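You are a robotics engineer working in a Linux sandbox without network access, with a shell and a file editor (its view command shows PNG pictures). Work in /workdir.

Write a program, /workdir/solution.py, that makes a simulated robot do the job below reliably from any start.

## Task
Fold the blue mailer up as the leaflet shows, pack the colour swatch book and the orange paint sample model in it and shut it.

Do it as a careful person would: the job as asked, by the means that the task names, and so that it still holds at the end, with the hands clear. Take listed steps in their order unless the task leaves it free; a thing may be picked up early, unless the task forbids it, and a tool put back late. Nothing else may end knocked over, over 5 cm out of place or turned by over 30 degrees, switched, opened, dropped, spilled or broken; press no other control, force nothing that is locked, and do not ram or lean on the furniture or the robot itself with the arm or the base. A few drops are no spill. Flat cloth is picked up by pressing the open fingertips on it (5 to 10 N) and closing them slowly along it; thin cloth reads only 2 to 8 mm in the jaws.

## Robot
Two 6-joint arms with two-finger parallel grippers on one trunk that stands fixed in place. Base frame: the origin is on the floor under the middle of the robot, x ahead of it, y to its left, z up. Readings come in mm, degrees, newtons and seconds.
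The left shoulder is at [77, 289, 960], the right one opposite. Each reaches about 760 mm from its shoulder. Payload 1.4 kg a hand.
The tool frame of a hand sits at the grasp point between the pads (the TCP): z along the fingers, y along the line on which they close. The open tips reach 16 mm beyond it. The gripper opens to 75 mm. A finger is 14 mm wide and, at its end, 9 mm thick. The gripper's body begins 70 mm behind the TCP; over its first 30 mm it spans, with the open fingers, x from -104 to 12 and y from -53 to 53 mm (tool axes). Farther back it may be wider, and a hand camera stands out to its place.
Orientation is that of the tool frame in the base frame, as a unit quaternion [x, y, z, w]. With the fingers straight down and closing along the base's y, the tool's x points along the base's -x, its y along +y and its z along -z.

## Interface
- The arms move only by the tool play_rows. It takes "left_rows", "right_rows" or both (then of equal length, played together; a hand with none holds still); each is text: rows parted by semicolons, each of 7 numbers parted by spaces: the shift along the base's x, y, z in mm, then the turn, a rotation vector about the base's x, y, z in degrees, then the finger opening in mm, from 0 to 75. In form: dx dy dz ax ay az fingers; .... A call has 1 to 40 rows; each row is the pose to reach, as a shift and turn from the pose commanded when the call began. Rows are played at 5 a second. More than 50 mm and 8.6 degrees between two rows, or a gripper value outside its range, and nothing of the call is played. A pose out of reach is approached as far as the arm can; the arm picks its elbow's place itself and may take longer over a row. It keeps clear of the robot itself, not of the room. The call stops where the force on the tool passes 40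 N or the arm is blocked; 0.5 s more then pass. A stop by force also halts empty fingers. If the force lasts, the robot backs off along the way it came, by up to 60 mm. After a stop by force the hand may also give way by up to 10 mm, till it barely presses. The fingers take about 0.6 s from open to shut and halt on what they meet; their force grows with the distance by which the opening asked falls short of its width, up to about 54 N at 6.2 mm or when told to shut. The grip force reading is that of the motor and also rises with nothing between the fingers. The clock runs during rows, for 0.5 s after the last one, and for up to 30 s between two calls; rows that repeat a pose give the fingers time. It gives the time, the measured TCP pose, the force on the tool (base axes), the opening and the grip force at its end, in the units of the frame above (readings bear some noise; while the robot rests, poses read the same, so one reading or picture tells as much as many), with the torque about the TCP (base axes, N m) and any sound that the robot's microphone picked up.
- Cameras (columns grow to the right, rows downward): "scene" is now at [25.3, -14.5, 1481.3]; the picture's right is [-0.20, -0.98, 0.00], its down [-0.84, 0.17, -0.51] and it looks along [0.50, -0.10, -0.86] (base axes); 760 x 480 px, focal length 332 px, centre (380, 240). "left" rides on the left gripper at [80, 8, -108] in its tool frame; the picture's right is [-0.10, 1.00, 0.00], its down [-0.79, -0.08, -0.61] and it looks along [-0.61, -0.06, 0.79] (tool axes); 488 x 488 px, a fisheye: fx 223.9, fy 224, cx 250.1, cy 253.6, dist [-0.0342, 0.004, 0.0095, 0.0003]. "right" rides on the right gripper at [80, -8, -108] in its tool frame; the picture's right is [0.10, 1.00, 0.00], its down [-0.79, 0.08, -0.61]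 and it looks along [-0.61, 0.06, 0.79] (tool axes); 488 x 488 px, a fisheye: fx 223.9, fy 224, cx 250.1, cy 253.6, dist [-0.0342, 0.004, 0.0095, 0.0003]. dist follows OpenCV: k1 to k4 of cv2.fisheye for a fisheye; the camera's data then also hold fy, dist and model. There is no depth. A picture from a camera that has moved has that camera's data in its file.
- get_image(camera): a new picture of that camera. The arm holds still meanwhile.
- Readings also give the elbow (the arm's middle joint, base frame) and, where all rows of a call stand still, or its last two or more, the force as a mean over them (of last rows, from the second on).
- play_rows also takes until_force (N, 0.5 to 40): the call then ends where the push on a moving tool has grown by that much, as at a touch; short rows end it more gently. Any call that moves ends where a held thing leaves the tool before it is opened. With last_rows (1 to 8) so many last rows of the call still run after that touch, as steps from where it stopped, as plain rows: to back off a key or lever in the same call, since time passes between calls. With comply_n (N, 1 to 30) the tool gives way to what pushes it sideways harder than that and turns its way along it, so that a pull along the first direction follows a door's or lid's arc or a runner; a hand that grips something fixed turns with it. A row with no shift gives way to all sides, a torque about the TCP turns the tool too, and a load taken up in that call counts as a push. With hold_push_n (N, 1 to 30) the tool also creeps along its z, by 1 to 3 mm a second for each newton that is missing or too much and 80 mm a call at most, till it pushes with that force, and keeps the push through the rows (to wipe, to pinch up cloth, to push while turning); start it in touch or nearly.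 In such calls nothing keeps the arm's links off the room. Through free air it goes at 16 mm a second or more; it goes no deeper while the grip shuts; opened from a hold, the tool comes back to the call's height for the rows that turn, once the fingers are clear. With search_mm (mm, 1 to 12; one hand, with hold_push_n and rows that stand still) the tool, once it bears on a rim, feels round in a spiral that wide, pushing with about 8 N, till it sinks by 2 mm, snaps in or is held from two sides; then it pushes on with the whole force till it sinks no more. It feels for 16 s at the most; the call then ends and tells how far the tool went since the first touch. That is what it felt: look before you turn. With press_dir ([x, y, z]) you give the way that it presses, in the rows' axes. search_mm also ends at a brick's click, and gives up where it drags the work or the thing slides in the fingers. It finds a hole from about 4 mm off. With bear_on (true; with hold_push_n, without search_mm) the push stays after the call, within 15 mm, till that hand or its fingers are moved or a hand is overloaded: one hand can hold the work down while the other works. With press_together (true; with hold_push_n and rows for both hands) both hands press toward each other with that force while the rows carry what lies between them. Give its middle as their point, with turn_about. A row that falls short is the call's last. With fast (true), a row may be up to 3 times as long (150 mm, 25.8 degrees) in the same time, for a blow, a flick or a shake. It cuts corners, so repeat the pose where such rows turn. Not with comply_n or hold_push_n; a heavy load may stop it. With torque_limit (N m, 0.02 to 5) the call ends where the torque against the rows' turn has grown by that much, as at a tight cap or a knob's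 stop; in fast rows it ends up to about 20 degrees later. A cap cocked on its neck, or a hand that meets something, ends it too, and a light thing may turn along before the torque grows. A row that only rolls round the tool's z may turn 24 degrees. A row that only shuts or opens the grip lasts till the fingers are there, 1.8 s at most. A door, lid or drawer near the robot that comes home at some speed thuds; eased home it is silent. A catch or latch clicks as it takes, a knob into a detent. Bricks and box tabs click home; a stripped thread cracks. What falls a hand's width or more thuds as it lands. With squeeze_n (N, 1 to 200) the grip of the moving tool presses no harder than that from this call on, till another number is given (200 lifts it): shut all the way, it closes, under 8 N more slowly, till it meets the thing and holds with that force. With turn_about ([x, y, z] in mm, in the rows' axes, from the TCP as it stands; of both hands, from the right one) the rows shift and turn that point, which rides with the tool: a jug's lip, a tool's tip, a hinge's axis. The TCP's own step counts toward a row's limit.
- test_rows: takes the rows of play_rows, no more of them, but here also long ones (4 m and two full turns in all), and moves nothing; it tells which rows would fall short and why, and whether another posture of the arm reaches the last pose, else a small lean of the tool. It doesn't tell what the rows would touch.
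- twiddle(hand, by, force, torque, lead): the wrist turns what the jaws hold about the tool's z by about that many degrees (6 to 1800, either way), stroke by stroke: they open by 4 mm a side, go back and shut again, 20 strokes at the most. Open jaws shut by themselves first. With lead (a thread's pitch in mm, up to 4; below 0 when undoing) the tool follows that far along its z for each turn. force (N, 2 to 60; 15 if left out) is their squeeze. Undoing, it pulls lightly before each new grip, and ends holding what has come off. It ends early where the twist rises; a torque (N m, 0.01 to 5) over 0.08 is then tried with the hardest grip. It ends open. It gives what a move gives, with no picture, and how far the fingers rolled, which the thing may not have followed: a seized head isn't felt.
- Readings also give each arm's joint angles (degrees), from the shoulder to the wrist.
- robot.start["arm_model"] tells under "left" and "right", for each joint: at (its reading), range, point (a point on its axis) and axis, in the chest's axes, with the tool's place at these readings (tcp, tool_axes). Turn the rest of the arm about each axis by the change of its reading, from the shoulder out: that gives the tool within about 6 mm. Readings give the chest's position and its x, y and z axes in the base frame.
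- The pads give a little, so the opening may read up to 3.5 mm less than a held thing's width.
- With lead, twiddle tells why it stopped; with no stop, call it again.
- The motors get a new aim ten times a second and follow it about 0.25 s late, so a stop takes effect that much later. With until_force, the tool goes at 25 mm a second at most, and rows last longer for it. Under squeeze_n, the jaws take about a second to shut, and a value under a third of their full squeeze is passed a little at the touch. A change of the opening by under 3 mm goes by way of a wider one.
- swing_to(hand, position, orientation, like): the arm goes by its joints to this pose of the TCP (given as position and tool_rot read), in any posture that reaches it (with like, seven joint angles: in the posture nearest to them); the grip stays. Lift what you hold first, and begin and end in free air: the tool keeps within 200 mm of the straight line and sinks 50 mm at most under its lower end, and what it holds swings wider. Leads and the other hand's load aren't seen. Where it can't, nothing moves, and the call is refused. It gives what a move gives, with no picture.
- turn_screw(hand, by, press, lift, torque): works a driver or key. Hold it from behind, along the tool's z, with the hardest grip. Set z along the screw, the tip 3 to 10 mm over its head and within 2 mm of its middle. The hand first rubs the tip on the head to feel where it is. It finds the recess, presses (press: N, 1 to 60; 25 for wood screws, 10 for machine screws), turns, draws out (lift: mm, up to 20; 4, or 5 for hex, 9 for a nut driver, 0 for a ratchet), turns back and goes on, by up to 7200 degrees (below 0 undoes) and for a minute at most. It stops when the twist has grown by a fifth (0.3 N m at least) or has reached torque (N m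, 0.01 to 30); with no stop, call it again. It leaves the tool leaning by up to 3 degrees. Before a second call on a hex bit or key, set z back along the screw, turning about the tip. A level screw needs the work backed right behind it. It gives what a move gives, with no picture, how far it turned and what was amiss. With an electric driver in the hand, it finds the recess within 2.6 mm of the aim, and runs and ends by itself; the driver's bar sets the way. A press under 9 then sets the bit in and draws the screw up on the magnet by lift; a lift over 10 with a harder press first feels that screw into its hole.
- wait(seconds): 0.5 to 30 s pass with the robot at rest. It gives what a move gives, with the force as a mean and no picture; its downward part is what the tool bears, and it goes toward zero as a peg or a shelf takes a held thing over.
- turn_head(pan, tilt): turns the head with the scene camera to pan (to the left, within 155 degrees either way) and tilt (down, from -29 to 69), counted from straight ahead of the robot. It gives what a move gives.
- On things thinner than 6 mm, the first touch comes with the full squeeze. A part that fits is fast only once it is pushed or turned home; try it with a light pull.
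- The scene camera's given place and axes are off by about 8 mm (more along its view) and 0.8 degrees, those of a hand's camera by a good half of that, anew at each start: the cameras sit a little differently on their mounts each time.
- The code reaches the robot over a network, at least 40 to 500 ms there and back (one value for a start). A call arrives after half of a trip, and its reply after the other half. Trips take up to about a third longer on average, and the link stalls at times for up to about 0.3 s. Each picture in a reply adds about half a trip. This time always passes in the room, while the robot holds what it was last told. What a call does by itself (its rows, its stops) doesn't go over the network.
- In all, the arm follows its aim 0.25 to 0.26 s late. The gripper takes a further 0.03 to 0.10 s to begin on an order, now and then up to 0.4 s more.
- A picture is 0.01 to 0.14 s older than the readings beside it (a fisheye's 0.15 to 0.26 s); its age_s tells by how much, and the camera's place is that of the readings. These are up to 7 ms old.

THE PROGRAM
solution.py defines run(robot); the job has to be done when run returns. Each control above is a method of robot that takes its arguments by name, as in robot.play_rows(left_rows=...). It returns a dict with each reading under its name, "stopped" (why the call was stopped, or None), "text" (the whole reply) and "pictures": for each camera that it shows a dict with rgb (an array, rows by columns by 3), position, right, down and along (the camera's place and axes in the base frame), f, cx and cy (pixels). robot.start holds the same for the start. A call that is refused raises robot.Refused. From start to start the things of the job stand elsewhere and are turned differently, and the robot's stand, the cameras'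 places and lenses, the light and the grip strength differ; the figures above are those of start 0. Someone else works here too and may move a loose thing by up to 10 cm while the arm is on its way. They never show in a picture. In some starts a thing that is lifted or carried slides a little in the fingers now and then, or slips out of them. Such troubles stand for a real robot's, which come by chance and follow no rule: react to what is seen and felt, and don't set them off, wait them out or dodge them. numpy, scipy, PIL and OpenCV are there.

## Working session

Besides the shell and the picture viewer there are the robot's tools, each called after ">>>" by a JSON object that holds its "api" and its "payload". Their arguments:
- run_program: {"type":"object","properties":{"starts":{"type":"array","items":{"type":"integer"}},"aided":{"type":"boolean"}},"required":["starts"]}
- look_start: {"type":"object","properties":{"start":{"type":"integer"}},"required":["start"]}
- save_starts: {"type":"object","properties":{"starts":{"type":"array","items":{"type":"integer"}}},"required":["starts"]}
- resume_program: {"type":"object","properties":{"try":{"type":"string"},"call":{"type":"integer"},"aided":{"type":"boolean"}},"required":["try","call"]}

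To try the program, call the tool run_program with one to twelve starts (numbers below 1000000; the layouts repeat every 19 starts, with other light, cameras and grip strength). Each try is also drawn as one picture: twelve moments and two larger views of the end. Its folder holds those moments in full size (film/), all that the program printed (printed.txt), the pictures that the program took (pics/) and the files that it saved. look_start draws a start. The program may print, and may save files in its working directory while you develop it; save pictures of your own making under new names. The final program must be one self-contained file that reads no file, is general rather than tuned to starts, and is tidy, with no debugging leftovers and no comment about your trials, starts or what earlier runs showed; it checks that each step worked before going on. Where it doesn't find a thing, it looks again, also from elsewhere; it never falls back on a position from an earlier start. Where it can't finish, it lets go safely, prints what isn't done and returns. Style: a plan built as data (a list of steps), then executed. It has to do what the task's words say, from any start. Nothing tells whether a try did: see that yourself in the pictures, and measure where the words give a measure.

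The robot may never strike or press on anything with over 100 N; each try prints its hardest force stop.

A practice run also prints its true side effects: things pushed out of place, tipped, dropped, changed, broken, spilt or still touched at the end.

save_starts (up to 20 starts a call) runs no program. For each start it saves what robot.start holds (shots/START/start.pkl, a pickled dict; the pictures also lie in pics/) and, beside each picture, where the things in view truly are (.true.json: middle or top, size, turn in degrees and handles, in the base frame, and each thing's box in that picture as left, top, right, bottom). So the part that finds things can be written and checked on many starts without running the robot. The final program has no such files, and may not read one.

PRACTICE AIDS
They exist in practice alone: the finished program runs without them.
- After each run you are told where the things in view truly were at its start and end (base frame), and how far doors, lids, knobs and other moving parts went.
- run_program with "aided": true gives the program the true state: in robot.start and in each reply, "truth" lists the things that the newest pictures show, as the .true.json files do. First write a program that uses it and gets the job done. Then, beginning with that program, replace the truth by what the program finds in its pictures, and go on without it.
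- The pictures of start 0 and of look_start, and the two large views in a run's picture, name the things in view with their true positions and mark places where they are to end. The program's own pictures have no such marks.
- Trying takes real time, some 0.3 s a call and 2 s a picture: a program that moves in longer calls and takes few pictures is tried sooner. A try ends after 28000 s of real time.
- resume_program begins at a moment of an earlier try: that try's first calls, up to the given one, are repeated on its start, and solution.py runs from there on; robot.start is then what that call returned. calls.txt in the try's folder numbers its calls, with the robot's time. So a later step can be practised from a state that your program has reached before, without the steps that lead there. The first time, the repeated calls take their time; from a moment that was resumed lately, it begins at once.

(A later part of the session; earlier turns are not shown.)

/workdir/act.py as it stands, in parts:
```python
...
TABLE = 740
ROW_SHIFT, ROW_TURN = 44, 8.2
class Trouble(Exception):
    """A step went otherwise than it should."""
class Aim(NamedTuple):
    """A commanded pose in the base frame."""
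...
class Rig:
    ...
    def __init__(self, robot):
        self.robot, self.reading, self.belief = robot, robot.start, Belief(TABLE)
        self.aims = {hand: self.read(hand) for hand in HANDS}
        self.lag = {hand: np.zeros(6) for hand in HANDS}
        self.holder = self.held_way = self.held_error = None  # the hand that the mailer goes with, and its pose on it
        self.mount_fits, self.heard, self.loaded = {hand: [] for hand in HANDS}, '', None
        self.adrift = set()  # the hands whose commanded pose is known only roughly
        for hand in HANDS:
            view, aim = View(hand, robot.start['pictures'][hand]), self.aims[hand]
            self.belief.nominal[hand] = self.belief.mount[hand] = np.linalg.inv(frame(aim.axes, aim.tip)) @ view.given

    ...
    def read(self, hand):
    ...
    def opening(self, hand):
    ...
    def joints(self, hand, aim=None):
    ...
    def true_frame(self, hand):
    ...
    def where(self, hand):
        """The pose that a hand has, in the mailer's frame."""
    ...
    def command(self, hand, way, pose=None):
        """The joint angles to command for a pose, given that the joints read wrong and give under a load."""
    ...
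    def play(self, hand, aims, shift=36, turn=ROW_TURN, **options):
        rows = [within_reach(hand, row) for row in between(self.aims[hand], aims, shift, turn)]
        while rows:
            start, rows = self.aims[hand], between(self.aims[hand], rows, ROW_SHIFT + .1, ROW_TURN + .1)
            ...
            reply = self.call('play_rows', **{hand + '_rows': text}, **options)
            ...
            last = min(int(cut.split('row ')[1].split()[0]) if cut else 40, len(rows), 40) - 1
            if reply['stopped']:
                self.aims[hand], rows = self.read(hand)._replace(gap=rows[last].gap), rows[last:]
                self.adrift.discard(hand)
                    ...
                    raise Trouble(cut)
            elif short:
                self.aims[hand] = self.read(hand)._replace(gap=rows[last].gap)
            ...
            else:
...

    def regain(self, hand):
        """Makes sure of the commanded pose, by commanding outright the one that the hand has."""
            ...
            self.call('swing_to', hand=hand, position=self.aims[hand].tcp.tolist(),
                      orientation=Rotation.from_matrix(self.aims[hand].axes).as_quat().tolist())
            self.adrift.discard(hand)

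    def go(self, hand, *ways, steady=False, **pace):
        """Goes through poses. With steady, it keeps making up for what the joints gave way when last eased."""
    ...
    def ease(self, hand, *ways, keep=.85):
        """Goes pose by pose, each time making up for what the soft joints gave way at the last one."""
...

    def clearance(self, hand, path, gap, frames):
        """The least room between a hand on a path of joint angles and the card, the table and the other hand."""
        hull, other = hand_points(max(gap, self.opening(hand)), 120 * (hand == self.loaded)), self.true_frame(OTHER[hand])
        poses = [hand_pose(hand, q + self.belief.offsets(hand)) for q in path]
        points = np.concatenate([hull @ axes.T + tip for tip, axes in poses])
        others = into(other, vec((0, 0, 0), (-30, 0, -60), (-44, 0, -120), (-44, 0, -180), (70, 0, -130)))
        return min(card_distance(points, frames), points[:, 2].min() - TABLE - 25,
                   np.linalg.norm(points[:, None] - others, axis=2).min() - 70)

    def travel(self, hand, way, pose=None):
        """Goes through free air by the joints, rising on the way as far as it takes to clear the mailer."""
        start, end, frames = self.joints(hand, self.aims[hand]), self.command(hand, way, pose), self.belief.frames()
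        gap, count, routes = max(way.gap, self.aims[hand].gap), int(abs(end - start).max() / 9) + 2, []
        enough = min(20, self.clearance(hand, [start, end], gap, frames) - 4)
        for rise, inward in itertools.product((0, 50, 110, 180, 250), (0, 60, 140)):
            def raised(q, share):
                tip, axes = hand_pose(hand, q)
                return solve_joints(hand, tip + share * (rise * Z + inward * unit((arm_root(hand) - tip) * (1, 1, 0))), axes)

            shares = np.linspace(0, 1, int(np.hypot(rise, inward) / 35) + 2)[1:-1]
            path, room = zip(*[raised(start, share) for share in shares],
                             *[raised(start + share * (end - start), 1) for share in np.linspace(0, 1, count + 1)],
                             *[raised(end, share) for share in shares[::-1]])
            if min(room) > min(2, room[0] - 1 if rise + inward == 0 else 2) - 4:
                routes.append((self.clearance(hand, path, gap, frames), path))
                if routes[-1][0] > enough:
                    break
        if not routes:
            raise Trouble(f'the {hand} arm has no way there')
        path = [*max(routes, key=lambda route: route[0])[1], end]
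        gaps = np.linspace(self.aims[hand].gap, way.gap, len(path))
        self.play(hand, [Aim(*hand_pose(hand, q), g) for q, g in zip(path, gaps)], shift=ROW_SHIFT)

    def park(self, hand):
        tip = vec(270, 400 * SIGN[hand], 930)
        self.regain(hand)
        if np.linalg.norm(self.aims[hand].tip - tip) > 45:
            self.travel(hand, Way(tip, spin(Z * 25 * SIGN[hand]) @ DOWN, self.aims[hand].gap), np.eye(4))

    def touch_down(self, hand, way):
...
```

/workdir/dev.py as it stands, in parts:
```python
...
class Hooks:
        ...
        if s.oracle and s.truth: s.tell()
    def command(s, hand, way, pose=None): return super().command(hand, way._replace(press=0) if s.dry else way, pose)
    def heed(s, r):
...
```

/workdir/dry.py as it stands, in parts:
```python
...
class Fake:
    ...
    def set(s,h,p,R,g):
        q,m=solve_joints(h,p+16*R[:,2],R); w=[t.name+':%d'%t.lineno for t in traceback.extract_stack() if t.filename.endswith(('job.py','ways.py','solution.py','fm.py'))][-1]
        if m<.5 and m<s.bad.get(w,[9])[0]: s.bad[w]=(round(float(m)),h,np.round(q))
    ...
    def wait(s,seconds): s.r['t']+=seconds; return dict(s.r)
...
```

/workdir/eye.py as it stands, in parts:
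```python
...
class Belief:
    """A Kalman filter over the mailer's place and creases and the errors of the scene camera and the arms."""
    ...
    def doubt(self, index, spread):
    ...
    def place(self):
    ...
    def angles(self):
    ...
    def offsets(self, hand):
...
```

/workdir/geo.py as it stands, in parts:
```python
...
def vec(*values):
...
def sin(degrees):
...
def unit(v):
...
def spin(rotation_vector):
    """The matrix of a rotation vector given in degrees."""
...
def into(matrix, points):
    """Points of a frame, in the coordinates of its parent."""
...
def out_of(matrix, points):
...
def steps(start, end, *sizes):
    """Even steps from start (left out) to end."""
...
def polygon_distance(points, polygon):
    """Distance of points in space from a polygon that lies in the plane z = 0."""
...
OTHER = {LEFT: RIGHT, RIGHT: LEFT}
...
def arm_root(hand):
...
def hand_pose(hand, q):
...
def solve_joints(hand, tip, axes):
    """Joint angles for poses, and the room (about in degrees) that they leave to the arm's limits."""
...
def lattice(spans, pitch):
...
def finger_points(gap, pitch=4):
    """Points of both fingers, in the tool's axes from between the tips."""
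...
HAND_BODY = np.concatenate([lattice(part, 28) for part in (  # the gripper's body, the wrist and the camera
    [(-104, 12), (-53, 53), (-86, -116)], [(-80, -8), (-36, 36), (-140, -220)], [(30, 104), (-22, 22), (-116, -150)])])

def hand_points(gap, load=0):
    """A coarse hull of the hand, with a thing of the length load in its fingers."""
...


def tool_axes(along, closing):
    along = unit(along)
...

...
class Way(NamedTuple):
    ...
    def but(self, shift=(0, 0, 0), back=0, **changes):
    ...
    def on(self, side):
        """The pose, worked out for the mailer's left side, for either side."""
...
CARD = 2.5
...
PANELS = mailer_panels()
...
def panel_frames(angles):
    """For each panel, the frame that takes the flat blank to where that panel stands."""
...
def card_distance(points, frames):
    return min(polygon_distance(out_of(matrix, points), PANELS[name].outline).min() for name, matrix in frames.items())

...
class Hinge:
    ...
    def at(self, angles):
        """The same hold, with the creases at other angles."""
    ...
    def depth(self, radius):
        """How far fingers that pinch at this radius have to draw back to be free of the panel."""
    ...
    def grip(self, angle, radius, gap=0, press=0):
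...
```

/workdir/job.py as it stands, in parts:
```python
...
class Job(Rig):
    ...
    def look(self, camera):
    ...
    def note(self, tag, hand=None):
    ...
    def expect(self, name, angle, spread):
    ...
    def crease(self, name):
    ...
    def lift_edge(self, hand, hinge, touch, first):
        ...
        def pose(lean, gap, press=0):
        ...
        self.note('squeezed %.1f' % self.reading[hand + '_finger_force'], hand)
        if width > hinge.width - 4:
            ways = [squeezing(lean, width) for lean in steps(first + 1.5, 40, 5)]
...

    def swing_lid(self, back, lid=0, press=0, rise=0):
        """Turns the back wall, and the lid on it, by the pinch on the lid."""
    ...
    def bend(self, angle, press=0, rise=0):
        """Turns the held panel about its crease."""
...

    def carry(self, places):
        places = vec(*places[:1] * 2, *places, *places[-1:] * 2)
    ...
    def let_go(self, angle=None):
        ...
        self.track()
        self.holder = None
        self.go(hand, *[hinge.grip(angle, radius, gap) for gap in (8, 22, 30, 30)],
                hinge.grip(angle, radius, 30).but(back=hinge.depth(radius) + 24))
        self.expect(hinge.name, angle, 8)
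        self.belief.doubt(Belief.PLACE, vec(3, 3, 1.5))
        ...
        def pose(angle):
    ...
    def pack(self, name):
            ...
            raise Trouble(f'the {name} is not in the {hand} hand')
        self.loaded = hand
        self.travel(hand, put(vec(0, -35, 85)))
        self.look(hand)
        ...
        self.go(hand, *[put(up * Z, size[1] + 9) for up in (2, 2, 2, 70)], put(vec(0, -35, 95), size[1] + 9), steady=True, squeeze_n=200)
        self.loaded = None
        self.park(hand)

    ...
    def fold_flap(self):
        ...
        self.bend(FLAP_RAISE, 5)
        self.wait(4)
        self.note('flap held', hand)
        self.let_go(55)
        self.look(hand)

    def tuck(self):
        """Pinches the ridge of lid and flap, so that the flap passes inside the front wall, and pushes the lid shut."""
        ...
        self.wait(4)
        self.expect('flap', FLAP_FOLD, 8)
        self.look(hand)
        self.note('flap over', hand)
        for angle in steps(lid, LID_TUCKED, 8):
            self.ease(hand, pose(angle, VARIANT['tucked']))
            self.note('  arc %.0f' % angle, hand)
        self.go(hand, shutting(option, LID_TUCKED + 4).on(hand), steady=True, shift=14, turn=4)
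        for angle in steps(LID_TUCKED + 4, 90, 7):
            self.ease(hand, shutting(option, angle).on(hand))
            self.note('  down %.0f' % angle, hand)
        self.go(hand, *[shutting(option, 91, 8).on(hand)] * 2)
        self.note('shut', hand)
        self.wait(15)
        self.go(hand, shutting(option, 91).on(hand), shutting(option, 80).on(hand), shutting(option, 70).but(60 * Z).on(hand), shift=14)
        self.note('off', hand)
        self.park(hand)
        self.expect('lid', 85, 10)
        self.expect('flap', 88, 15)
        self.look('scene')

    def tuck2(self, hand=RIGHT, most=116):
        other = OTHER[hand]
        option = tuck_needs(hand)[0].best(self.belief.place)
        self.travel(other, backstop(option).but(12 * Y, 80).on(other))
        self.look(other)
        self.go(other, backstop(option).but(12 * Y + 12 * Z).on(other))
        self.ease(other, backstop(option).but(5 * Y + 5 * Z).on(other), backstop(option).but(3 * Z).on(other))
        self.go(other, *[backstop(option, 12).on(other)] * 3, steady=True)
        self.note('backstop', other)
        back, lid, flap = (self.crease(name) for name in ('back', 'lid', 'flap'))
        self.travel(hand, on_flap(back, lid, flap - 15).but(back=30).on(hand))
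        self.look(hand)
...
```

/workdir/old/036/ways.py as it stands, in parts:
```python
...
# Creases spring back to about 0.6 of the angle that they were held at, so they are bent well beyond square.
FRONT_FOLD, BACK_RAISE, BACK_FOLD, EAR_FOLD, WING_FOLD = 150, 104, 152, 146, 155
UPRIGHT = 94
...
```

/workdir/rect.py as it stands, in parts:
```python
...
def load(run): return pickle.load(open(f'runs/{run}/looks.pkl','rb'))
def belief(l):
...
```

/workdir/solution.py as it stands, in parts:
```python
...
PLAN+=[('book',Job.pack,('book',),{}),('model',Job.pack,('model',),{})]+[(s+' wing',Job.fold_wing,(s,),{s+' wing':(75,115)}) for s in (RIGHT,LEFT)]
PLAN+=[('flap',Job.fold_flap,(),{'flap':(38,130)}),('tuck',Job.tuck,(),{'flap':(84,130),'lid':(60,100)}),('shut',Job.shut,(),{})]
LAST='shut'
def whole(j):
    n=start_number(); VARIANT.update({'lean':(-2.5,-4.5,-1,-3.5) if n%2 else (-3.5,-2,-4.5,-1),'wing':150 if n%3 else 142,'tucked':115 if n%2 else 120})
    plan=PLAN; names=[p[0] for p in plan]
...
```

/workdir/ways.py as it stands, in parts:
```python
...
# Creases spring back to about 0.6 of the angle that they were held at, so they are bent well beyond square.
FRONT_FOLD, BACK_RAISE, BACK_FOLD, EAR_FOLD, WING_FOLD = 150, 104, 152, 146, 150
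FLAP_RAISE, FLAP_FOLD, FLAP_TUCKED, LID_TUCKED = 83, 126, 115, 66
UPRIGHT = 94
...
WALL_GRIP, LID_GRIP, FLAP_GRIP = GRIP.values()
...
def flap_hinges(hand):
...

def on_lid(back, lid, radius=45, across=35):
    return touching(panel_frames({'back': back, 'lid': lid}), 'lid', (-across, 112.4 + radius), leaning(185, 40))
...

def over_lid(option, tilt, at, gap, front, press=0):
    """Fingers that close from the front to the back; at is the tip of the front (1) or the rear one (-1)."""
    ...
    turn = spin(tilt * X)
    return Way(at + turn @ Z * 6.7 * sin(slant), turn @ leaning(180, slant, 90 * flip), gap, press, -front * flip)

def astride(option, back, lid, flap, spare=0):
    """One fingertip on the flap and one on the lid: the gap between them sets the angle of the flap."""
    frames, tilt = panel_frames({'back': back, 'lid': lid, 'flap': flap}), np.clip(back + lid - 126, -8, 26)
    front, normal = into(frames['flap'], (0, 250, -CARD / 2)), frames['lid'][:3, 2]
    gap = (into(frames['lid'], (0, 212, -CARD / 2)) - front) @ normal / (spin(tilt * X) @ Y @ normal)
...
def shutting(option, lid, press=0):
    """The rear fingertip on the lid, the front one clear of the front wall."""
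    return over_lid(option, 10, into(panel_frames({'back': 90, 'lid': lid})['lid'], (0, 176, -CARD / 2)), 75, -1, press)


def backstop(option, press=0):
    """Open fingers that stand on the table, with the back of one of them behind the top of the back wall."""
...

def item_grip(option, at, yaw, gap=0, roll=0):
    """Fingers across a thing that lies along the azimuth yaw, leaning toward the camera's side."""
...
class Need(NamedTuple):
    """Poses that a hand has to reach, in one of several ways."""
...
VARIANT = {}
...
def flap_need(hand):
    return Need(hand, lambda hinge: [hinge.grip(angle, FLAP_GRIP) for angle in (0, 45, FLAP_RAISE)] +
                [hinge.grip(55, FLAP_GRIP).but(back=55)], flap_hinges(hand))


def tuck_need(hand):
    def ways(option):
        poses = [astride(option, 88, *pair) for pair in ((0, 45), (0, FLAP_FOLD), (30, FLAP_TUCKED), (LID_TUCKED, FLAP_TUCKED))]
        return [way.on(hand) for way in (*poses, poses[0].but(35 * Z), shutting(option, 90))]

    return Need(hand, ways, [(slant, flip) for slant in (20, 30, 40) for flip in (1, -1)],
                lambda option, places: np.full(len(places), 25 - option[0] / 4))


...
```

```bash
cd /workdir && D=3 python3 seq.py 037_start26 149 155 right F B lo lfe lbe | cut -c1-200; D=3 python3 seq.py 037_start26 151 155 left F lo | cut -c1-200; grep -h "squeezed\|lift \|scoop\|== front" runs/037_start{19,24,25,26,27,29,31,37,61}/log.txt | cut -c1-110; python3 - <<'E'
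import pickle
L=pickle.load(open(f'runs/037_start33/log.pkl','rb'))
for n in (15,18,19,20,21,22):
    c,k,r=L[n-1]; print(n,r['left_position'],r['left_joint angles'],r['left_force'],r['left_torque'],r['left_opening'])
E
```

```text
149 s [57 -56 23] op2 F[1 -0 10] hh168 F=88 B=76 lo=1 lfe=86 lbe=85 tip-F finger-F 
150 l [57 -56 23] op2 F[1 -1 10] hh247 F=88 B=76 lo=1 lfe=86 lbe=85 tip-F finger-F 
151 get_image
152 r [54 -62 40] op2 F[-1 0 -0] hh268 F=57 B=74 lo=1 lfe=86 lbe=85 
153 l [54 -61 41] op2 F[-1 1 -1] hh236 F=58 B=74 lo=3 lfe=86 lbe=85 
154 r [55 -60 26] op2 F[-1 -0 0] hh217 F=76 B=73 lo=9 lfe=86 lbe=85 tip-F finger-F 
155 get_image
151 get_image
152 r [-240 -3 -13] op0 F[1 -1 1] hh268 F=57 lo=1 
153 l [-201 -9 -34] op0 F[-4 3 -2] hh236 F=58 lo=3 
154 r [-203 -3 13] op0 F[-2 -1 1] hh217 F=76 lo=9 finger-li 
155 get_image
17 squeezed 7.9 l[-59 -82 -1] F[0 -1 17] op67 err[0 -2 y0] | 
18 lift 7.8 l[-60 -66 17] F[-1 -3 18] op60 err[0 -2 y0] | F=42
29 squeezed 7.5 l[-58 -86 -4] F[-0 -0 18] op60 err[-1 -4 y0] | F=14
30 lift 8.8 l[-60 -70 13] F[-2 -4 19] op53 err[-1 -4 y0] | F=56
39 scoop 24 l[-56 -76 21] F[2 -2 -1] op40 err[0 0 y-1] | F=26
45 == front err[0 0 y0] z4 t3 | F=81 lfe=-7 rfe=-7
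17 squeezed 10.1 l[-57 -84 -1] F[-1 -2 20] op66 err[-0 -3 y-0] | 
18 lift 8.9 l[-57 -75 21] F[0 -5 19] op59 err[-0 -2 y-0] | F=43
29 squeezed 3.9 l[-56 -87 -1] F[-1 0 23] op58 err[-1 -4 y0] | F=14
31 lift 0.1 l[-57 -62 5] F[1 -5 20] op11 err[-2 4 y0] z10 t11 | F=12
40 scoop 17 l[-58 -92 17] F[-4 -18 17] op40 err[0 0 y0] | F=17
47 == front err[-0 0 y0] | F=77 lfe=-6 rfe=-6
17 squeezed 10.3 l[-57 -86 -0] F[0 -1 18] op63 err[-1 -3 y0] | 
18 lift 8.6 l[-63 -76 18] F[-1 -5 18] op59 err[-1 -3 y0] | F=41
29 squeezed 2.1 l[-58 -91 -2] F[-0 -0 22] op59 err[-0 -5 y1] | F=14
30 lift 7.9 l[-65 -81 16] F[-1 -6 19] op54 err[-0 -5 y1] | F=56
39 scoop 24 l[-56 -76 21] F[0 -0 -3] op40 err[-0 0 y-1] | F=26
46 == front err[0 0 y0] z2 t1 | F=79 lfe=-5 rfe=-5
17 squeezed 7.0 l[-61 -83 -0] F[-1 -0 19] op66 err[-1 -3 y-0] | 
18 lift 7.4 l[-61 -73 19] F[2 -6 18] op60 err[-1 -3 y-0] | F=40
29 squeezed 5.8 l[-59 -85 -2] F[-0 -1 20] op61 err[0 -4 y-0] | F=13
30 lift 8.2 l[-58 -76 17] F[1 -6 19] op55 err[0 -4 y-0] | F=54
39 scoop 23 l[-55 -79 19] F[0 -1 0] op40 err[-0 0 y-0] | F=22
53 == front err[0 0 y-0] | F=80 B=-0 lfe=-4 rfe=-4
17 squeezed 9.3 l[-48 -81 1] F[0 -0 19] op67 err[-0 -2 y0] | 
18 lift 7.8 l[-50 -70 21] F[1 -2 20] op59 err[-0 -2 y0] | F=43
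29 squeezed 10.0 l[-49 -87 -0] F[1 0 21] op56 err[-0 -6 y1] | F=15
37 scoop 24 l[-53 -68 28] F[-1 -1 0] op40 err[-0 0 y0] | F=37
43 == front err[0 -0 y-0] | F=80 lfe=-10 rfe=-10
17 squeezed 8.2 l[-50 -84 2] F[-1 -2 20] op67 err[0 -3 y-0] | 
18 lift 8.3 l[-49 -73 23] F[-0 -5 20] op58 err[1 -2 y1] | F=40
29 squeezed 9.1 l[-51 -87 1] F[1 -2 24] op63 err[0 -5 y1] | F=14
30 lift 7.2 l[-50 -74 22] F[-0 -5 22] op57 err[0 -5 y1] | F=56
39 scoop 22 l[-55 -90 21] F[6 -17 17] op40 err[-0 -0 y-0] | F=23
46 == front err[0 0 y-0] | F=80 lfe=-10 rfe=-10
17 squeezed 9.7 l[-57 -84 1] F[1 -2 20] op65 err[0 -3 y-0] | 
18 lift 9.1 l[-60 -74 20] F[0 -5 19] op60 err[0 -3 y-0] | F=41
29 squeezed 5.2 l[-58 -91 0] F[-0 -0 23] op59 err[1 -7 y-0] | F=14
30 lift 8.5 l[-61 -80 20] F[-0 -5 20] op54 err[1 -7 y-0] | F=56
39 scoop 24 l[-56 -75 21] F[0 -2 -1] op40 err[0 1 y-1] | F=25
46 == front err[0 0 y-0] | F=80 lfe=-10 rfe=-10
17 squeezed 10.7 l[-52 -80 -3] F[0 -1 16] op66 err[0 0 y0] | 
18 lift 0.0 l[-58 -55 2] F[-3 -2 15] op18 err[1 -2 y1] | F=6
29 squeezed 7.0 l[-54 -81 -7] F[-1 -3 16] op68 err[0 -1 y-0] | 
30 lift 7.1 l[-63 -69 12] F[-3 -5 17] op59 err[0 -2 y-0] | F=56
39 scoop 24 l[-57 -74 21] F[-2 -1 1] op39 err[-0 0 y-1] | F=26
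46 == front err[0 0 y-0] z7 t4 | F=82 lfe=-6 lbe=3 lo=4 rfe=-6
17 squeezed 11.8 l[-54 -82 -1] F[-0 -1 19] op65 err[0 -2 y-0] | 
18 lift 8.5 l[-55 -71 23] F[-1 -5 19] op58 err[0 -2 y-0] | F=47
29 squeezed 3.6 l[-55 -86 -1] F[1 1 22] op62 err[-1 -5 y1] | F=17
30 lift 8.1 l[-57 -76 21] F[-1 -5 20] op53 err[-1 -5 y1] | F=60
39 scoop 24 l[-54 -76 23] F[-1 -1 1] op40 err[-0 0 y-0] | F=26
46 == front err[0 0 y-0] z1 t1 | F=81 lfe=-10 rfe=-10
15 [325.1, 286.8, 755.9] [17.5, 30.6, 0.0, 127.2, 26.7, 101.5, -51.4] [0.3, 1.5, 5.4] [-0.05, 0.14, 0.04] 74.7
18 [323.2, 291.1, 759.0] [17.3, 30.4, 0.0, 127.1, 27.9, 102.6, -51.2] [-0.8, -0.8, 0.0] [0.0, -0.01, 0.03] 74.8
19 [321.7, 286.2, 752.6] [17.4, 31.2, 0.0, 127.3, 26.9, 100.7, -52.2] [2.9, 0.3, 21.1] [-0.09, 0.28, 0.15] 75.0
20 [323.8, 288.0, 753.1] [17.2, 31.3, 0.0, 127.1, 26.8, 101.3, -51.7] [0.6, -1.6, 20.9] [0.02, 0.08, 0.02] 58.7
21 [360.5, 300.3, 750.1] [6.7, 62.2, 0.0, 78.0, 77.0, 88.0, -69.8] [-1.6, 1.2, 12.2] [0.0, 0.15, 0.03] 0.1
22 [324.4, 290.8, 765.0] [13.6, 36.6, 0.0, 115.0, 44.2, 95.8, -56.5] [0.5, -0.6, -0.2] [-0.02, 0.05, 0.0] 74.8
```

```bash
cd /workdir && mkdir -p old/037 && cp geo.py eye.py act.py ways.py job.py dev.py solution.py old/037/ && python3 - <<'E'
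import re
def sub(f,a,b,n=1):
    s=open(f).read(); assert s.count(a)>=1,(f,a); open(f,'w').write(s.replace(a,b) if n==0 else s.replace(a,b,n))
def cut(f,a,b,new=''):
    s=open(f).read(); i=s.index(a); j=s.index(b,i) if b else len(s); open(f,'w').write(s[:i]+new+s[j:])
# ---- act
cut('act.py',"            if reply['stopped']:\n","            elif short:",'''            if reply['stopped']:  # a stop resets the commanded poses of both hands
                other, pressing, rows = OTHER[hand], self.aims[OTHER[hand]], rows[last:]
                self.aims = {hand: self.read(hand)._replace(gap=rows[0].gap), other: self.read(other)._replace(gap=pressing.gap)}
                self.adrift.update(HANDS)
                if 'left the tool' not in cut:
                    raise Trouble(cut)
                if other == self.holder:
                    self.play(other, [pressing])
''')
sub('act.py',"orientation=Rotation.from_matrix(self.aims[hand].axes).as_quat().tolist())","orientation=Rotation.from_matrix(self.aims[hand].axes).as_quat().tolist(),\n                      like=list(self.reading[hand + '_joint angles']))")
sub('act.py',"self.mount_fits, self.heard, self.loaded = {hand: [] for hand in HANDS}, '', None","self.mount_fits, self.heard = {hand: [] for hand in HANDS}, ''\n        self.loads = {}  # points of a carried thing, in the axes of its hand")
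cut('act.py',"    def clearance(","    def park(",'''    def clearance(self, hand, path, gap, frames):
        """For each pose on a path of joint angles, the room between the hand and the card, the table and the other hand."""
        hull = np.r_[finger_points(max(gap, self.opening(hand)), 12), HAND_BODY, self.loads.get(hand, HAND_BODY[:0])]
        points = np.array([hull @ axes.T + tip for tip, axes in (hand_pose(hand, q + self.belief.offsets(hand)) for q in path)])
        others = into(self.true_frame(OTHER[hand]), vec((0, 0, 0), (-30, 0, -60), (-44, 0, -120), (-44, 0, -180), (70, 0, -130)))
        rooms = (card_distance(points.reshape(-1, 3), frames).reshape(len(path), -1), points[..., 2] - TABLE - 25,
                 np.linalg.norm(points[:, :, None] - others, axis=3).min(2) - 70)
        return np.min(rooms, (0, 2))

    def travel(self, hand, way, pose=None):
        """Goes through free air by the joints, rising on the way as far as it takes to clear the mailer."""
        self.regain(hand)
        start, end, frames = self.joints(hand, self.aims[hand]), self.command(hand, way, pose), self.belief.frames()
        gap, count, routes = max(way.gap, self.aims[hand].gap), int(abs(end - start).max() / 6) + 2, []
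        ends, at_ends = vec(*[hand_pose(hand, q)[0] for q in (start, end)]), self.clearance(hand, [start, end], gap, frames)
        for rise, inward in itertools.product((0, 50, 110, 180, 250), (0, 60, 140)):
            def raised(q, share):
                tip, axes = hand_pose(hand, q)
                return solve_joints(hand, tip + share * (rise * Z + inward * unit((arm_root(hand) - tip) * (1, 1, 0))), axes)

            shares = np.linspace(0, 1, int(np.hypot(rise, inward) / 35) + 2)[1:-1]
            path, room = zip(*[raised(start, share) for share in shares],
                             *[raised(start + share * (end - start), 1) for share in np.linspace(0, 1, count + 1)],
                             *[raised(end, share) for share in shares[::-1]])
            if min(room) > min(2, room[0] - 1 if rise + inward == 0 else 2) - 4:
                away = np.linalg.norm(vec(*[hand_pose(hand, q)[0] for q in path])[:, None] - ends, axis=2)
                wanted = np.minimum((at_ends - 4 + .15 * away).min(1), 22)
                routes.append(((self.clearance(hand, path, gap, frames) - wanted).min(), path))
                if routes[-1][0] > 0:
                    break
        if not routes:
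            raise Trouble(f'the {hand} arm has no way there')
        score, path = max(routes, key=lambda route: route[0])
        self.tight(score)
        path = [*path, end]
        gaps = np.linspace(self.aims[hand].gap, way.gap, len(path))
        self.play(hand, [Aim(*hand_pose(hand, q), g) for q, g in zip(path, gaps)], shift=ROW_SHIFT)

''')
sub('geo.py',"    return min(polygon_distance(out_of(matrix, points), PANELS[name].outline).min() for name, matrix in frames.items())",
"    return np.min([polygon_distance(out_of(matrix, points), PANELS[name].outline) for name, matrix in frames.items()], 0)")
cut('geo.py',"def hand_points(","def tool_axes")
sub('dev.py',"    def command(s,","    def tight(s, score):\n        if score < -3: NUDGED['tight ' + [t.name+':%d'%t.lineno for t in traceback.extract_stack() if t.filename.endswith(('job.py','solution.py'))][-1]] = round(score)\n    def command(s,")
# ---- job
cut('job.py',"    def swing_lid(","    def carry(",'''    def bend(self, angle, press=0, rise=0, under=None):
        """Turns the held panel about its crease, and the panel that bears it to the angle under."""
        def hinge(bearing):
            return self.hinge.at({**self.hinge.angles, parent: bearing})

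        parent = PANELS[self.hinge.name].parent
        start = vec(self.hinge.angles.get(parent, 0), self.angle, self.rise)
        end = vec(start[0] if under is None else under, angle, rise)
        way = hinge(end[0]).grip(angle, self.radius)
        self.go(self.holder, *[hinge(b).grip(a, self.radius, 0, min(press, 4)).but(up * Z) for b, a, up in steps(start, end, 6, 6, 20)],
                *[way.but(rise * Z, press=press)] * 2)
        self.hinge, self.angle, self.rise, self.held_way = hinge(end[0]), angle, rise, way
        self.expect(self.hinge.name, angle, 4)
        if under is not None:
            self.expect(parent, under, 4)

    def swing_lid(self, back, lid=0, press=0, rise=0):
        self.bend(lid, press, rise, back)

''')
cut('job.py',"        self.holder = None\n        self.go(hand, *[hinge.grip(angle, radius, gap)","        self.expect(hinge.name, angle, 8)",'''        self.go(hand, *[hinge.grip(angle, radius, gap) for gap in (8, 22, 30, 30)])
        self.holder = None
        self.go(hand, hinge.grip(angle, radius, 30).but(back=hinge.depth(radius) + 24))
''')
sub('job.py',"        self.loaded = hand\n","        tip, axes = self.where(hand)[:2]\n        thing = lattice([(-size[0] / 2, size[0] / 2), (-size[1] / 2, size[1] / 2), (-5, size[2] - 5)], 15)\n        self.loads[hand] = thing @ spin(Z * (yaw - self.belief.place[2])).T @ axes\n")
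sub('job.py',"        self.loaded = None\n","        del self.loads[hand]\n")
sub('job.py',"if width > hinge.width - 4:","if width > hinge.width + (1 if touch else -5):")
cut('job.py',"        self.let_go(55)\n","    def tuck(self)",'''        if VARIANT['soft']:
            self.bend(FLAP_RAISE - VARIANT['soft'], 5, under=VARIANT['soft'])
            self.note('lid held', hand)
            self.bend(50, under=.3 * VARIANT['soft'])
        self.let_go(50)
        self.look(hand)

''')
cut('job.py',"        self.wait(4)\n        self.expect('flap', FLAP_FOLD, 8)",None,'''        self.expect('flap', FLAP_FOLD, 8)
        for _ in range(4):
            self.look(hand)
            self.note('looked', hand)
            lid = self.crease('lid')
            if lid > LID_TUCKED - 5:
                break
            goal = min(lid + 34, LID_TUCKED + 3)
            for angle in steps(lid, goal, 9):
                self.ease(hand, pose(angle, FLAP_FOLD).but(-np.interp(angle, [20, 55], [5, 0]) * Z))
                self.note('  arc %.0f' % angle, hand)
            self.expect('lid', goal - 5, 8)
            self.belief.doubt(Belief.PLACE, vec(6, 6, 2))
        self.go(hand, shutting(option, LID_TUCKED + 6).on(hand), steady=True, shift=14, turn=4)
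        self.note('  opened', hand)
        for angle in steps(LID_TUCKED + 6, 90, 7):
            self.ease(hand, shutting(option, angle).on(hand))
            self.note('  down %.0f' % angle, hand)
        for seconds in (2, 30):
            self.go(hand, *[shutting(option, 91, 8).on(hand)] * 2)
            self.wait(seconds)
            self.note('shut', hand)
            self.go(hand, shutting(option, 91).on(hand), shutting(option, 80).on(hand), shutting(option, 65).on(hand), shift=14)
            self.wait(5)
            self.note('OFF', hand)
            self.go(hand, *[shutting(option, a).on(hand) for a in (72, 80, 88)], shift=14)
        self.go(hand, shutting(option, 80).on(hand), shutting(option, 70).but(60 * Z).on(hand), shift=14)
        self.park(hand)
        self.expect('lid', 85, 10)
        self.expect('flap', 88, 15)
''')
# ---- ways
sub('ways.py',"FLAP_RAISE, FLAP_FOLD, FLAP_TUCKED, LID_TUCKED = 83, 126, 115, 66","FLAP_RAISE, FLAP_FOLD, LID_TUCKED = 83, 120, 66")
cut('ways.py',"def on_lid(","def over_lid")
cut('ways.py',"def backstop(","def item_grip")
cut('ways.py',"def tuck_need(",None,'''def tuck_need(hand):
    def ways(option):
        poses = [astride(option, 88, *pair) for pair in ((0, 45), (0, FLAP_FOLD), (30, FLAP_FOLD), (LID_TUCKED, FLAP_FOLD))]
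        return [way.on(hand) for way in (*poses, poses[0].but(35 * Z), shutting(option, 70), shutting(option, 90))]

    return Need(hand, ways, [(slant * flip, flip) for slant in (-10, 0, 10, 20, 30) for flip in (1, -1)],
                lambda option, places: np.full(len(places), 25 - abs(option[0] - 10 * option[1]) / 3))
''')
sub('ways.py',"turn @ Z * 6.7 * sin(slant)","turn @ Z * 6.7 * abs(sin(slant))")
sub('ways.py',"np.clip(back + lid - 126, -8, 26)","np.clip(back + lid - 124, -8, 24)")
sub('ways.py',"(0, 250, -CARD / 2)","(0, 212 + VARIANT['r'], -CARD / 2)")
sub('ways.py',"over_lid(option, 10, into(panel_frames({'back': 90, 'lid': lid})['lid'], (0, 176, -CARD / 2))","over_lid(option, -4, into(panel_frames({'back': 90, 'lid': lid})['lid'], (0, 184, -CARD / 2))")
sub('ways.py',"150, 104, 152, 146, 150","150, 104, 152, 146, 155")
# ---- driver
sub('solution.py',"('tuck',Job.tuck,(),{'flap':(84,130),'lid':(60,100)}),('shut',Job.shut,(),{})]","('tuck',Job.tuck,(),{'flap':(75,130),'lid':(62,100)})]")
sub('solution.py',"LAST='shut'","LAST='tuck'\ndef variant(n): return {'lean':(-2.5,-4.5,-1,-3.5) if n%2 else (-3.5,-2,-4.5,-1),'wing':155 if n%4 else 147,'r':27 if n%2 else 32,'soft':(0,28,42)[n%3]}")
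sub('solution.py',"VARIANT.update({'lean':(-2.5,-4.5,-1,-3.5) if n%2 else (-3.5,-2,-4.5,-1),'wing':150 if n%3 else 142,'tucked':115 if n%2 else 120})","VARIANT.update(variant(n))")
E
grep -n "hand_points\|loaded" *.py | grep -v "^o[0-9]\|aud" ; (V=1 python3 dry.py 19 20 24 26 27 28 > /tmp/d1.txt 2>&1 & V= python3 dry.py 29 30 31 36 37 61 > /tmp/d2.txt 2>&1; wait); grep -v station /tmp/d1.txt | cut -c1-300; cut -c1-300 /tmp/d2.txt
```

```text
cl.py:4:    pts=np.r_[finger_points(way.gap,3),hand_points(way.gap)]@way.axes.T+way.tip; out={}
st2.py:16:        print(n.hand,o.slant,o.flip,'cam dir',np.round(w.axes[:,0],1),[round(min(polygon_distance(out_of(T[n.hand+' wing'],hand_points(30)@w.axes.T+w.but(back=b).at),PANELS[n.hand+' wing'].outline))) for b in (0,20,40)])
19 dry 362 calls 894 s
  nudged {'fold_flap:436 bend:204': 4}
20 dry 366 calls 896 s
24 dry 364 calls 884 s
  nudged {'fold_flap:436 bend:204': 6}
26 dry 375 calls 934 s
27 dry 370 calls 900 s
28 dry 377 calls 941 s
  nudged {'fold_flap:436 bend:204': 8}
29 dry 365 calls 887 s
FAILED Trouble("a pose is out of the right arm's reach") ['main:104', 'whole:20', 'fold_front:239', 'take:182', 'lift_edge:109', 'travel:200', 'command:36', 'command:114']
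30 dry 3 calls 13 s
31 dry 383 calls 954 s
36 dry 362 calls 887 s
37 dry 364 calls 888 s
61 dry 367 calls 896 s
```

```bash
cd /workdir && python3 - <<'E'
def sub(f,a,b,n=1):
    s=open(f).read(); assert s.count(a)>=1,(f,a); open(f,'w').write(s.replace(a,b,n))
sub('ways.py',"[hinge.grip(55, FLAP_GRIP).but(back=55)], flap_hinges(hand))","[hinge.grip(55, FLAP_GRIP).but(back=55), hinge.at({'back': 88, 'lid': VARIANT['soft']}).grip(FLAP_RAISE - VARIANT['soft'], FLAP_GRIP)],\n                flap_hinges(hand))")
E
(V=1 python3 dry.py 28 25 > /tmp/d1.txt 2>&1 & V=1 python3 dry.py 24 26 > /tmp/d2.txt 2>&1; wait); tail -n 4 /tmp/d1.txt | cut -c1-200; grep -B2 -A1 "dry" /tmp/d1.txt /tmp/d2.txt | cut -c1-200
```

```text
  station [391.5  84.  -86.8] 24 [np.int32(0), None, np.int64(6)]
  station [466.5  83.9 -46.7] 15 [np.int32(0), None, np.int32(1)]
  station [466.5  84.  -46.6] 16 [np.int32(0)]
25 dry 366 calls 895 s
/tmp/d1.txt-  station [446.8 164.5 -32.7] 15 [np.int32(0), None, np.int32(1)]
/tmp/d1.txt-  station [447.  164.6 -32.8] 15 [np.int32(0)]
/tmp/d1.txt:28 dry 379 calls 950 s
/tmp/d1.txt-  station [466. 114. -37.] 18 [np.int32(0)]
--
/tmp/d1.txt-  station [466.5  83.9 -46.7] 15 [np.int32(0), None, np.int32(1)]
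/tmp/d1.txt-  station [466.5  84.  -46.6] 16 [np.int32(0)]
/tmp/d1.txt:25 dry 366 calls 895 s
--
/tmp/d2.txt-  station [382.4  92.1 -86.4] 23 [np.int32(0), None, np.int64(6)]
/tmp/d2.txt-  station [412.4  62.1 233.5] 16 [np.int32(0), None, np.int64(3)]
/tmp/d2.txt:24 dry 364 calls 884 s
/tmp/d2.txt-  station [452. 293. -30.] 18 [np.int32(0), None, np.int32(3)]
--
/tmp/d2.txt-  station [482.1 128.1 -41.2] 15 [np.int32(0), None, np.int32(1)]
/tmp/d2.txt-  station [482.2 128.2 -41.3] 15 [np.int32(0)]
/tmp/d2.txt:26 dry 377 calls 944 s
```

>>> {"api": "run_program", "payload": {"starts": [19,20,24,25,26,27,28,29,31,36,37,61], "aided": true}}

```text
start 19: the program ran to its end; ended at 993 s after 509 calls; force stops 0; side effects: none; picture: runs/038_start19/film.png
truly, at the start (base frame, mm): blue mailer middle [473.0, 72.0, 741.0], turned -33.0 degrees; colour swatch book middle [445.0, -289.0, 752.0], turned 86.0 degrees; blue mailer inside top [475.0, 75.0, 743.0], turned -33.0 degrees; orange paint sample model middle [521.0, -292.0, 753.0], turned 91.0 degrees; blue mailer left front ear middle [339.0, 63.0, 741.0], turned to -0.0 degrees (shut 90.0, open 0.0); blue mailer left outer wall middle [373.0, 137.0, 741.0], turned to -0.0 degrees (shut 90.0, open 0.0); blue mailer left wall top middle [345.0, 155.0, 741.0], turned to -0.0 degrees (shut 90.0, open 0.0); blue mailer left inner wall middle [317.0, 173.0, 741.0], turned to -0.0 degrees (shut 90.0, open 0.0); blue mailer front wall middle [428.0, 4.0, 741.0], turned to 0.0 degrees (shut 90.0, open 0.0); blue mailer left back ear middle [427.0, 198.0, 741.0], turned to 0.0 degrees (shut 90.0, open 0.0); blue mailer back wall middle [518.0, 141.0, 741.0], turned to -0.0 degrees (shut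 90.0, open 0.0); blue mailer left lid wing middle [478.0, 262.0, 741.0], turned to 0.0 degrees (shut 90.0, open 0.0); blue mailer right front ear middle [519.0, -54.0, 741.0], turned to -0.0 degrees (shut 90.0, open 0.0); blue mailer right outer wall middle [573.0, 7.0, 741.0], turned to -0.0 degrees (shut 90.0, open 0.0); blue mailer lid middle [561.0, 208.0, 741.0], turned to -0.0 degrees (shut 90.0, open 0.0); blue mailer right back ear middle [607.0, 81.0, 741.0], turned to 0.0 degrees (shut 90.0, open 0.0)
truly, at the end (base frame, mm): blue mailer middle [306.0, -42.0, 793.0], turned -42.0 degrees; colour swatch book middle [315.0, -30.0, 775.0], turned 138.0 degrees; blue mailer inside top [307.0, -40.0, 789.0], turned -42.0 degrees; orange paint sample model middle [327.0, -14.0, 752.0], turned -39.0 degrees; white sample tray middle [479.0, -291.0, 745.0], turned 88.0 degrees; blue mailer left lid wing middle [318.0, 92.0, 771.0], turned to 82.5 degrees (shut 90.0, open 0.0); blue mailer left wall top middle [283.0, 61.0, 793.0], turned to 86.5 degrees (shut 90.0, open 0.0); blue mailer right front ear middle [391.0, -75.0, 826.0], turned to 89.4 degrees (shut 90.0, open 0.0); blue mailer left front ear middle [264.0, 39.0, 826.0], turned to 89.4 degrees (shut 90.0, open 0.0); blue mailer tuck flap middle [410.0, 75.0, 783.0], turned to 87.9 degrees (shut 90.0, open 0.0); blue mailer right outer wall middle [393.0, -78.0, 793.0], turned to 89.6 degrees (shut 90.0, open 0.0); blue mailer right inner wall middle [389.0, -72.0, 793.0], turned to 96.7 degrees (shut 90.0, open 0.0); blue mailer left outer wall middle [261.0, 40.0, 793.0], turned to 89.5 degrees (shut 90.0, open 0.0); blue mailer left inner wall middle [267.0, 36.0, 793.0], turned to 92.9 degrees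 (shut 90.0, open 0.0); blue mailer front wall middle [326.0, -19.0, 848.0], turned to 82.9 degrees (shut 90.0, open 0.0); blue mailer lid middle [380.0, 41.0, 749.0], turned to 8.4 degrees (shut 90.0, open 0.0)
truly, parts that move: blue mailer left front ear turns from 90 (shut) to 0 (open) degrees: -0 at the start, -15.2 to 138.8 on the way, 89.4 at the end; blue mailer left outer wall turns from 90 (shut) to 0 (open) degrees: -0 at the start, -0 to 90.5 on the way, 89.5 at the end; blue mailer left wall top turns from 90 (shut) to 0 (open) degrees: -0 at the start, -0 to 95.9 on the way, 86.5 at the end; blue mailer left inner wall turns from 90 (shut) to 0 (open) degrees: -0 at the start, -0 to 109.3 on the way, 92.9 at the end; blue mailer front wall turns from 90 (shut) to 0 (open) degrees: 0 at the start, 0 to 143.7 on the way, 82.9 at the end; blue mailer left back ear turns from 90 (shut) to 0 (open) degrees: 0 at the start, -1 to 140.1 on the way, 89.5 at the end; blue mailer back wall turns from 90 (shut) to 0 (open) degrees: -0 at the start, -0.1 to 139.6 on the way, 91.2 at the end; blue mailer left lid wing turns from 90 (shut) to 0 (open) degrees: 0 at the start, 0 to 140.8 on the way, 82.5 at the end

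start 20: the program ran to its end; ended at 507 s after 327 calls; force stops 0; side effects: none; picture: runs/038_start20/film.png
truly, at the start (base frame, mm): blue mailer middle [414.0, 288.0, 741.0], turned 150.0 degrees; colour swatch book middle [315.0, -129.0, 752.0], turned 47.0 degrees; blue mailer inside top [412.0, 285.0, 743.0], turned 150.0 degrees; orange paint sample model middle [373.0, -179.0, 753.0], turned 52.0 degrees; blue mailer right outer wall middle [311.0, 348.0, 741.0], turned to -0.0 degrees (shut 90.0, open 0.0); blue mailer back wall middle [373.0, 217.0, 741.0], turned to -0.0 degrees (shut 90.0, open 0.0); blue mailer tuck flap middle [295.0, 81.0, 741.0], turned to -0.0 degrees (shut 90.0, open 0.0); blue mailer right back ear middle [281.0, 272.0, 741.0], turned to 0.0 degrees (shut 90.0, open 0.0); blue mailer front wall middle [455.0, 359.0, 741.0], turned to 0.0 degrees (shut 90.0, open 0.0); blue mailer right wall top middle [282.0, 364.0, 741.0], turned to -0.0 degrees (shut 90.0, open 0.0); blue mailer right front ear middle [361.0, 412.0, 741.0], turned to -0.0 degrees (shut 90.0, open 0.0); blue mailer right inner wall middle [253.0, 381.0, 741.0], turned to -0.0 degrees (shut 90.0, open 0.0); white sample tray middle [343.0, -153.0, 745.0], turned 49.0 degrees; blue mailer right lid wing middle [247.0, 197.0, 741.0], turned to 0.0 degrees (shut 90.0, open 0.0); blue mailer lid middle [333.0, 147.0, 741.0], turned to -0.0 degrees (shut 90.0, open 0.0); blue mailer left outer wall middle [517.0, 229.0, 741.0], turned to -0.0 degrees (shut 90.0, open 0.0)
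truly, at the end (base frame, mm): blue mailer middle [373.0, 185.0, 741.0], turned -75.0 degrees; colour swatch book middle [315.0, -129.0, 752.0], turned 47.0 degrees; blue mailer inside top [377.0, 186.0, 743.0], turned -75.0 degrees; orange paint sample model middle [373.0, -179.0, 753.0], turned 52.0 degrees; blue mailer left lid wing middle [400.0, 296.0, 852.0], turned to -0.9 degrees (shut 90.0, open 0.0); blue mailer left wall top middle [350.0, 268.0, 803.0], turned to 87.7 degrees (shut 90.0, open 0.0); blue mailer left outer wall middle [350.0, 271.0, 772.0], turned to 89.5 degrees (shut 90.0, open 0.0); blue mailer tuck flap middle [427.0, 200.0, 929.0], turned to -0.2 degrees (shut 90.0, open 0.0); blue mailer lid middle [426.0, 200.0, 852.0], turned to 1.2 degrees (shut 90.0, open 0.0); blue mailer front wall middle [321.0, 171.0, 772.0], turned to 85.8 degrees (shut 90.0, open 0.0); white sample tray middle [343.0, -153.0, 745.0], turned 49.0 degrees; blue mailer right front ear middle [366.0, 93.0, 772.0], turned to 84.8 degrees (shut 90.0, open 0.0); blue mailer right back ear middle [425.0, 111.0, 771.0], turned to 88.8 degrees (shut 90.0, open 0.0); blue mailer right inner wall middle [405.0, 72.0, 824.0], turned to 1.0 degrees (shut 90.0, open 0.0); blue mailer right outer wall middle [402.0, 81.0, 765.0], turned to 50.6 degrees (shut 90.0, open 0.0); blue mailer right wall top middle [407.0, 64.0, 792.0], turned to 52.8 degrees (shut 90.0, open 0.0)
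truly, parts that move: blue mailer right outer wall turns from 90 (shut) to 0 (open) degrees: -0 at the start, -0 to 90.4 on the way, 50.6 at the end; blue mailer back wall turns from 90 (shut) to 0 (open) degrees: -0 at the start, -0.1 to 139.6 on the way, 87.8 at the end; blue mailer tuck flap turns from 90 (shut) to 0 (open) degrees: -0 at the start, -2.5 to 1.6 on the way, -0.2 at the end; blue mailer right back ear turns from 90 (shut) to 0 (open) degrees: 0 at the start, -6.9 to 150.5 on the way, 88.8 at the end; blue mailer front wall turns from 90 (shut) to 0 (open) degrees: 0 at the start, 0 to 147.2 on the way, 85.8 at the end; blue mailer right wall top turns from 90 (shut) to 0 (open) degrees: -0 at the start, -0.1 to 94.4 on the way, 52.8 at the end; blue mailer right front ear turns from 90 (shut) to 0 (open) degrees: -0 at the start, -25 to 143.8 on the way, 84.8 at the end; blue mailer right inner wall turns from 90 (shut) to 0 (open) degrees: -0 at the start, -0 to 12 on the way, 1 at the end

start 24: the program ran to its end; ended at 919 s after 504 calls; force stops 0; side effects: none; picture: runs/038_start24/film.png
truly, at the start (base frame, mm): blue mailer middle [428.0, 197.0, 741.0], turned -106.0 degrees; colour swatch book middle [508.0, -290.0, 752.0], turned -148.0 degrees; blue mailer inside top [432.0, 196.0, 743.0], turned -106.0 degrees; orange paint sample model middle [466.0, -227.0, 753.0], turned -143.0 degrees; blue mailer right front ear middle [321.0, 116.0, 741.0], turned to -0.0 degrees (shut 90.0, open 0.0); blue mailer right outer wall middle [395.0, 82.0, 741.0], turned to -0.0 degrees (shut 90.0, open 0.0); blue mailer right wall top middle [386.0, 50.0, 741.0], turned to -0.0 degrees (shut 90.0, open 0.0);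 blue mailer front wall middle [350.0, 219.0, 741.0], turned to 0.0 degrees (shut 90.0, open 0.0); blue mailer right inner wall middle [377.0, 18.0, 741.0], turned to -0.0 degrees (shut 90.0, open 0.0); blue mailer right back ear middle [476.0, 71.0, 741.0], turned to 0.0 degrees (shut 90.0, open 0.0); blue mailer back wall middle [507.0, 174.0, 741.0], turned to -0.0 degrees (shut 90.0, open 0.0); blue mailer left front ear middle [380.0, 322.0, 741.0], turned to -0.0 degrees (shut 90.0, open 0.0); blue mailer left outer wall middle [461.0, 311.0, 741.0], turned to -0.0 degrees (shut 90.0, open 0.0); blue mailer right lid wing middle [557.0, 56.0, 741.0], turned to 0.0 degrees (shut 90.0, open 0.0); blue mailer left wall top middle [470.0, 344.0, 741.0], turned to -0.0 degrees (shut 90.0, open 0.0); blue mailer left back ear middle [535.0, 278.0, 741.0], turned to 0.0 degrees (shut 90.0, open 0.0)
truly, at the end (base frame, mm): blue mailer middle [317.0, 19.0, 741.0], turned -26.0 degrees; blue mailer inside top [318.0, 23.0, 743.0], turned -26.0 degrees; white sample tray middle [492.0, -263.0, 745.0], turned -146.0 degrees; blue mailer left wall top middle [240.0, 56.0, 803.0], turned to 84.0 degrees (shut 90.0, open 0.0); blue mailer back wall middle [339.0, 65.0, 772.0], turned to 91.3 degrees (shut 90.0, open 0.0); blue mailer left lid wing middle [246.0, 50.0, 789.0], turned to 88.8 degrees (shut 90.0, open 0.0); blue mailer left outer wall middle [237.0, 58.0, 772.0], turned to 89.6 degrees (shut 90.0, open 0.0); blue mailer left inner wall middle [243.0, 55.0, 774.0], turned to 95.3 degrees (shut 90.0, open 0.0); blue mailer lid middle [317.0, 20.0, 811.0], turned to 78.7 degrees (shut 90.0, open 0.0); blue mailer tuck flap middle [295.0, -25.0, 793.0], turned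 to 96.6 degrees (shut 90.0, open 0.0); blue mailer left front ear middle [226.0, 27.0, 773.0], turned to 89.4 degrees (shut 90.0, open 0.0); blue mailer right front ear middle [379.0, -47.0, 773.0], turned to 89.4 degrees (shut 90.0, open 0.0); blue mailer front wall middle [293.0, -30.0, 771.0], turned to 83.5 degrees (shut 90.0, open 0.0); blue mailer right wall top middle [393.0, -18.0, 803.0], turned to 82.7 degrees (shut 90.0, open 0.0); blue mailer right lid wing middle [385.0, -17.0, 789.0], turned to 88.8 degrees (shut 90.0, open 0.0); blue mailer right outer wall middle [396.0, -19.0, 772.0], turned to 89.6 degrees (shut 90.0, open 0.0)
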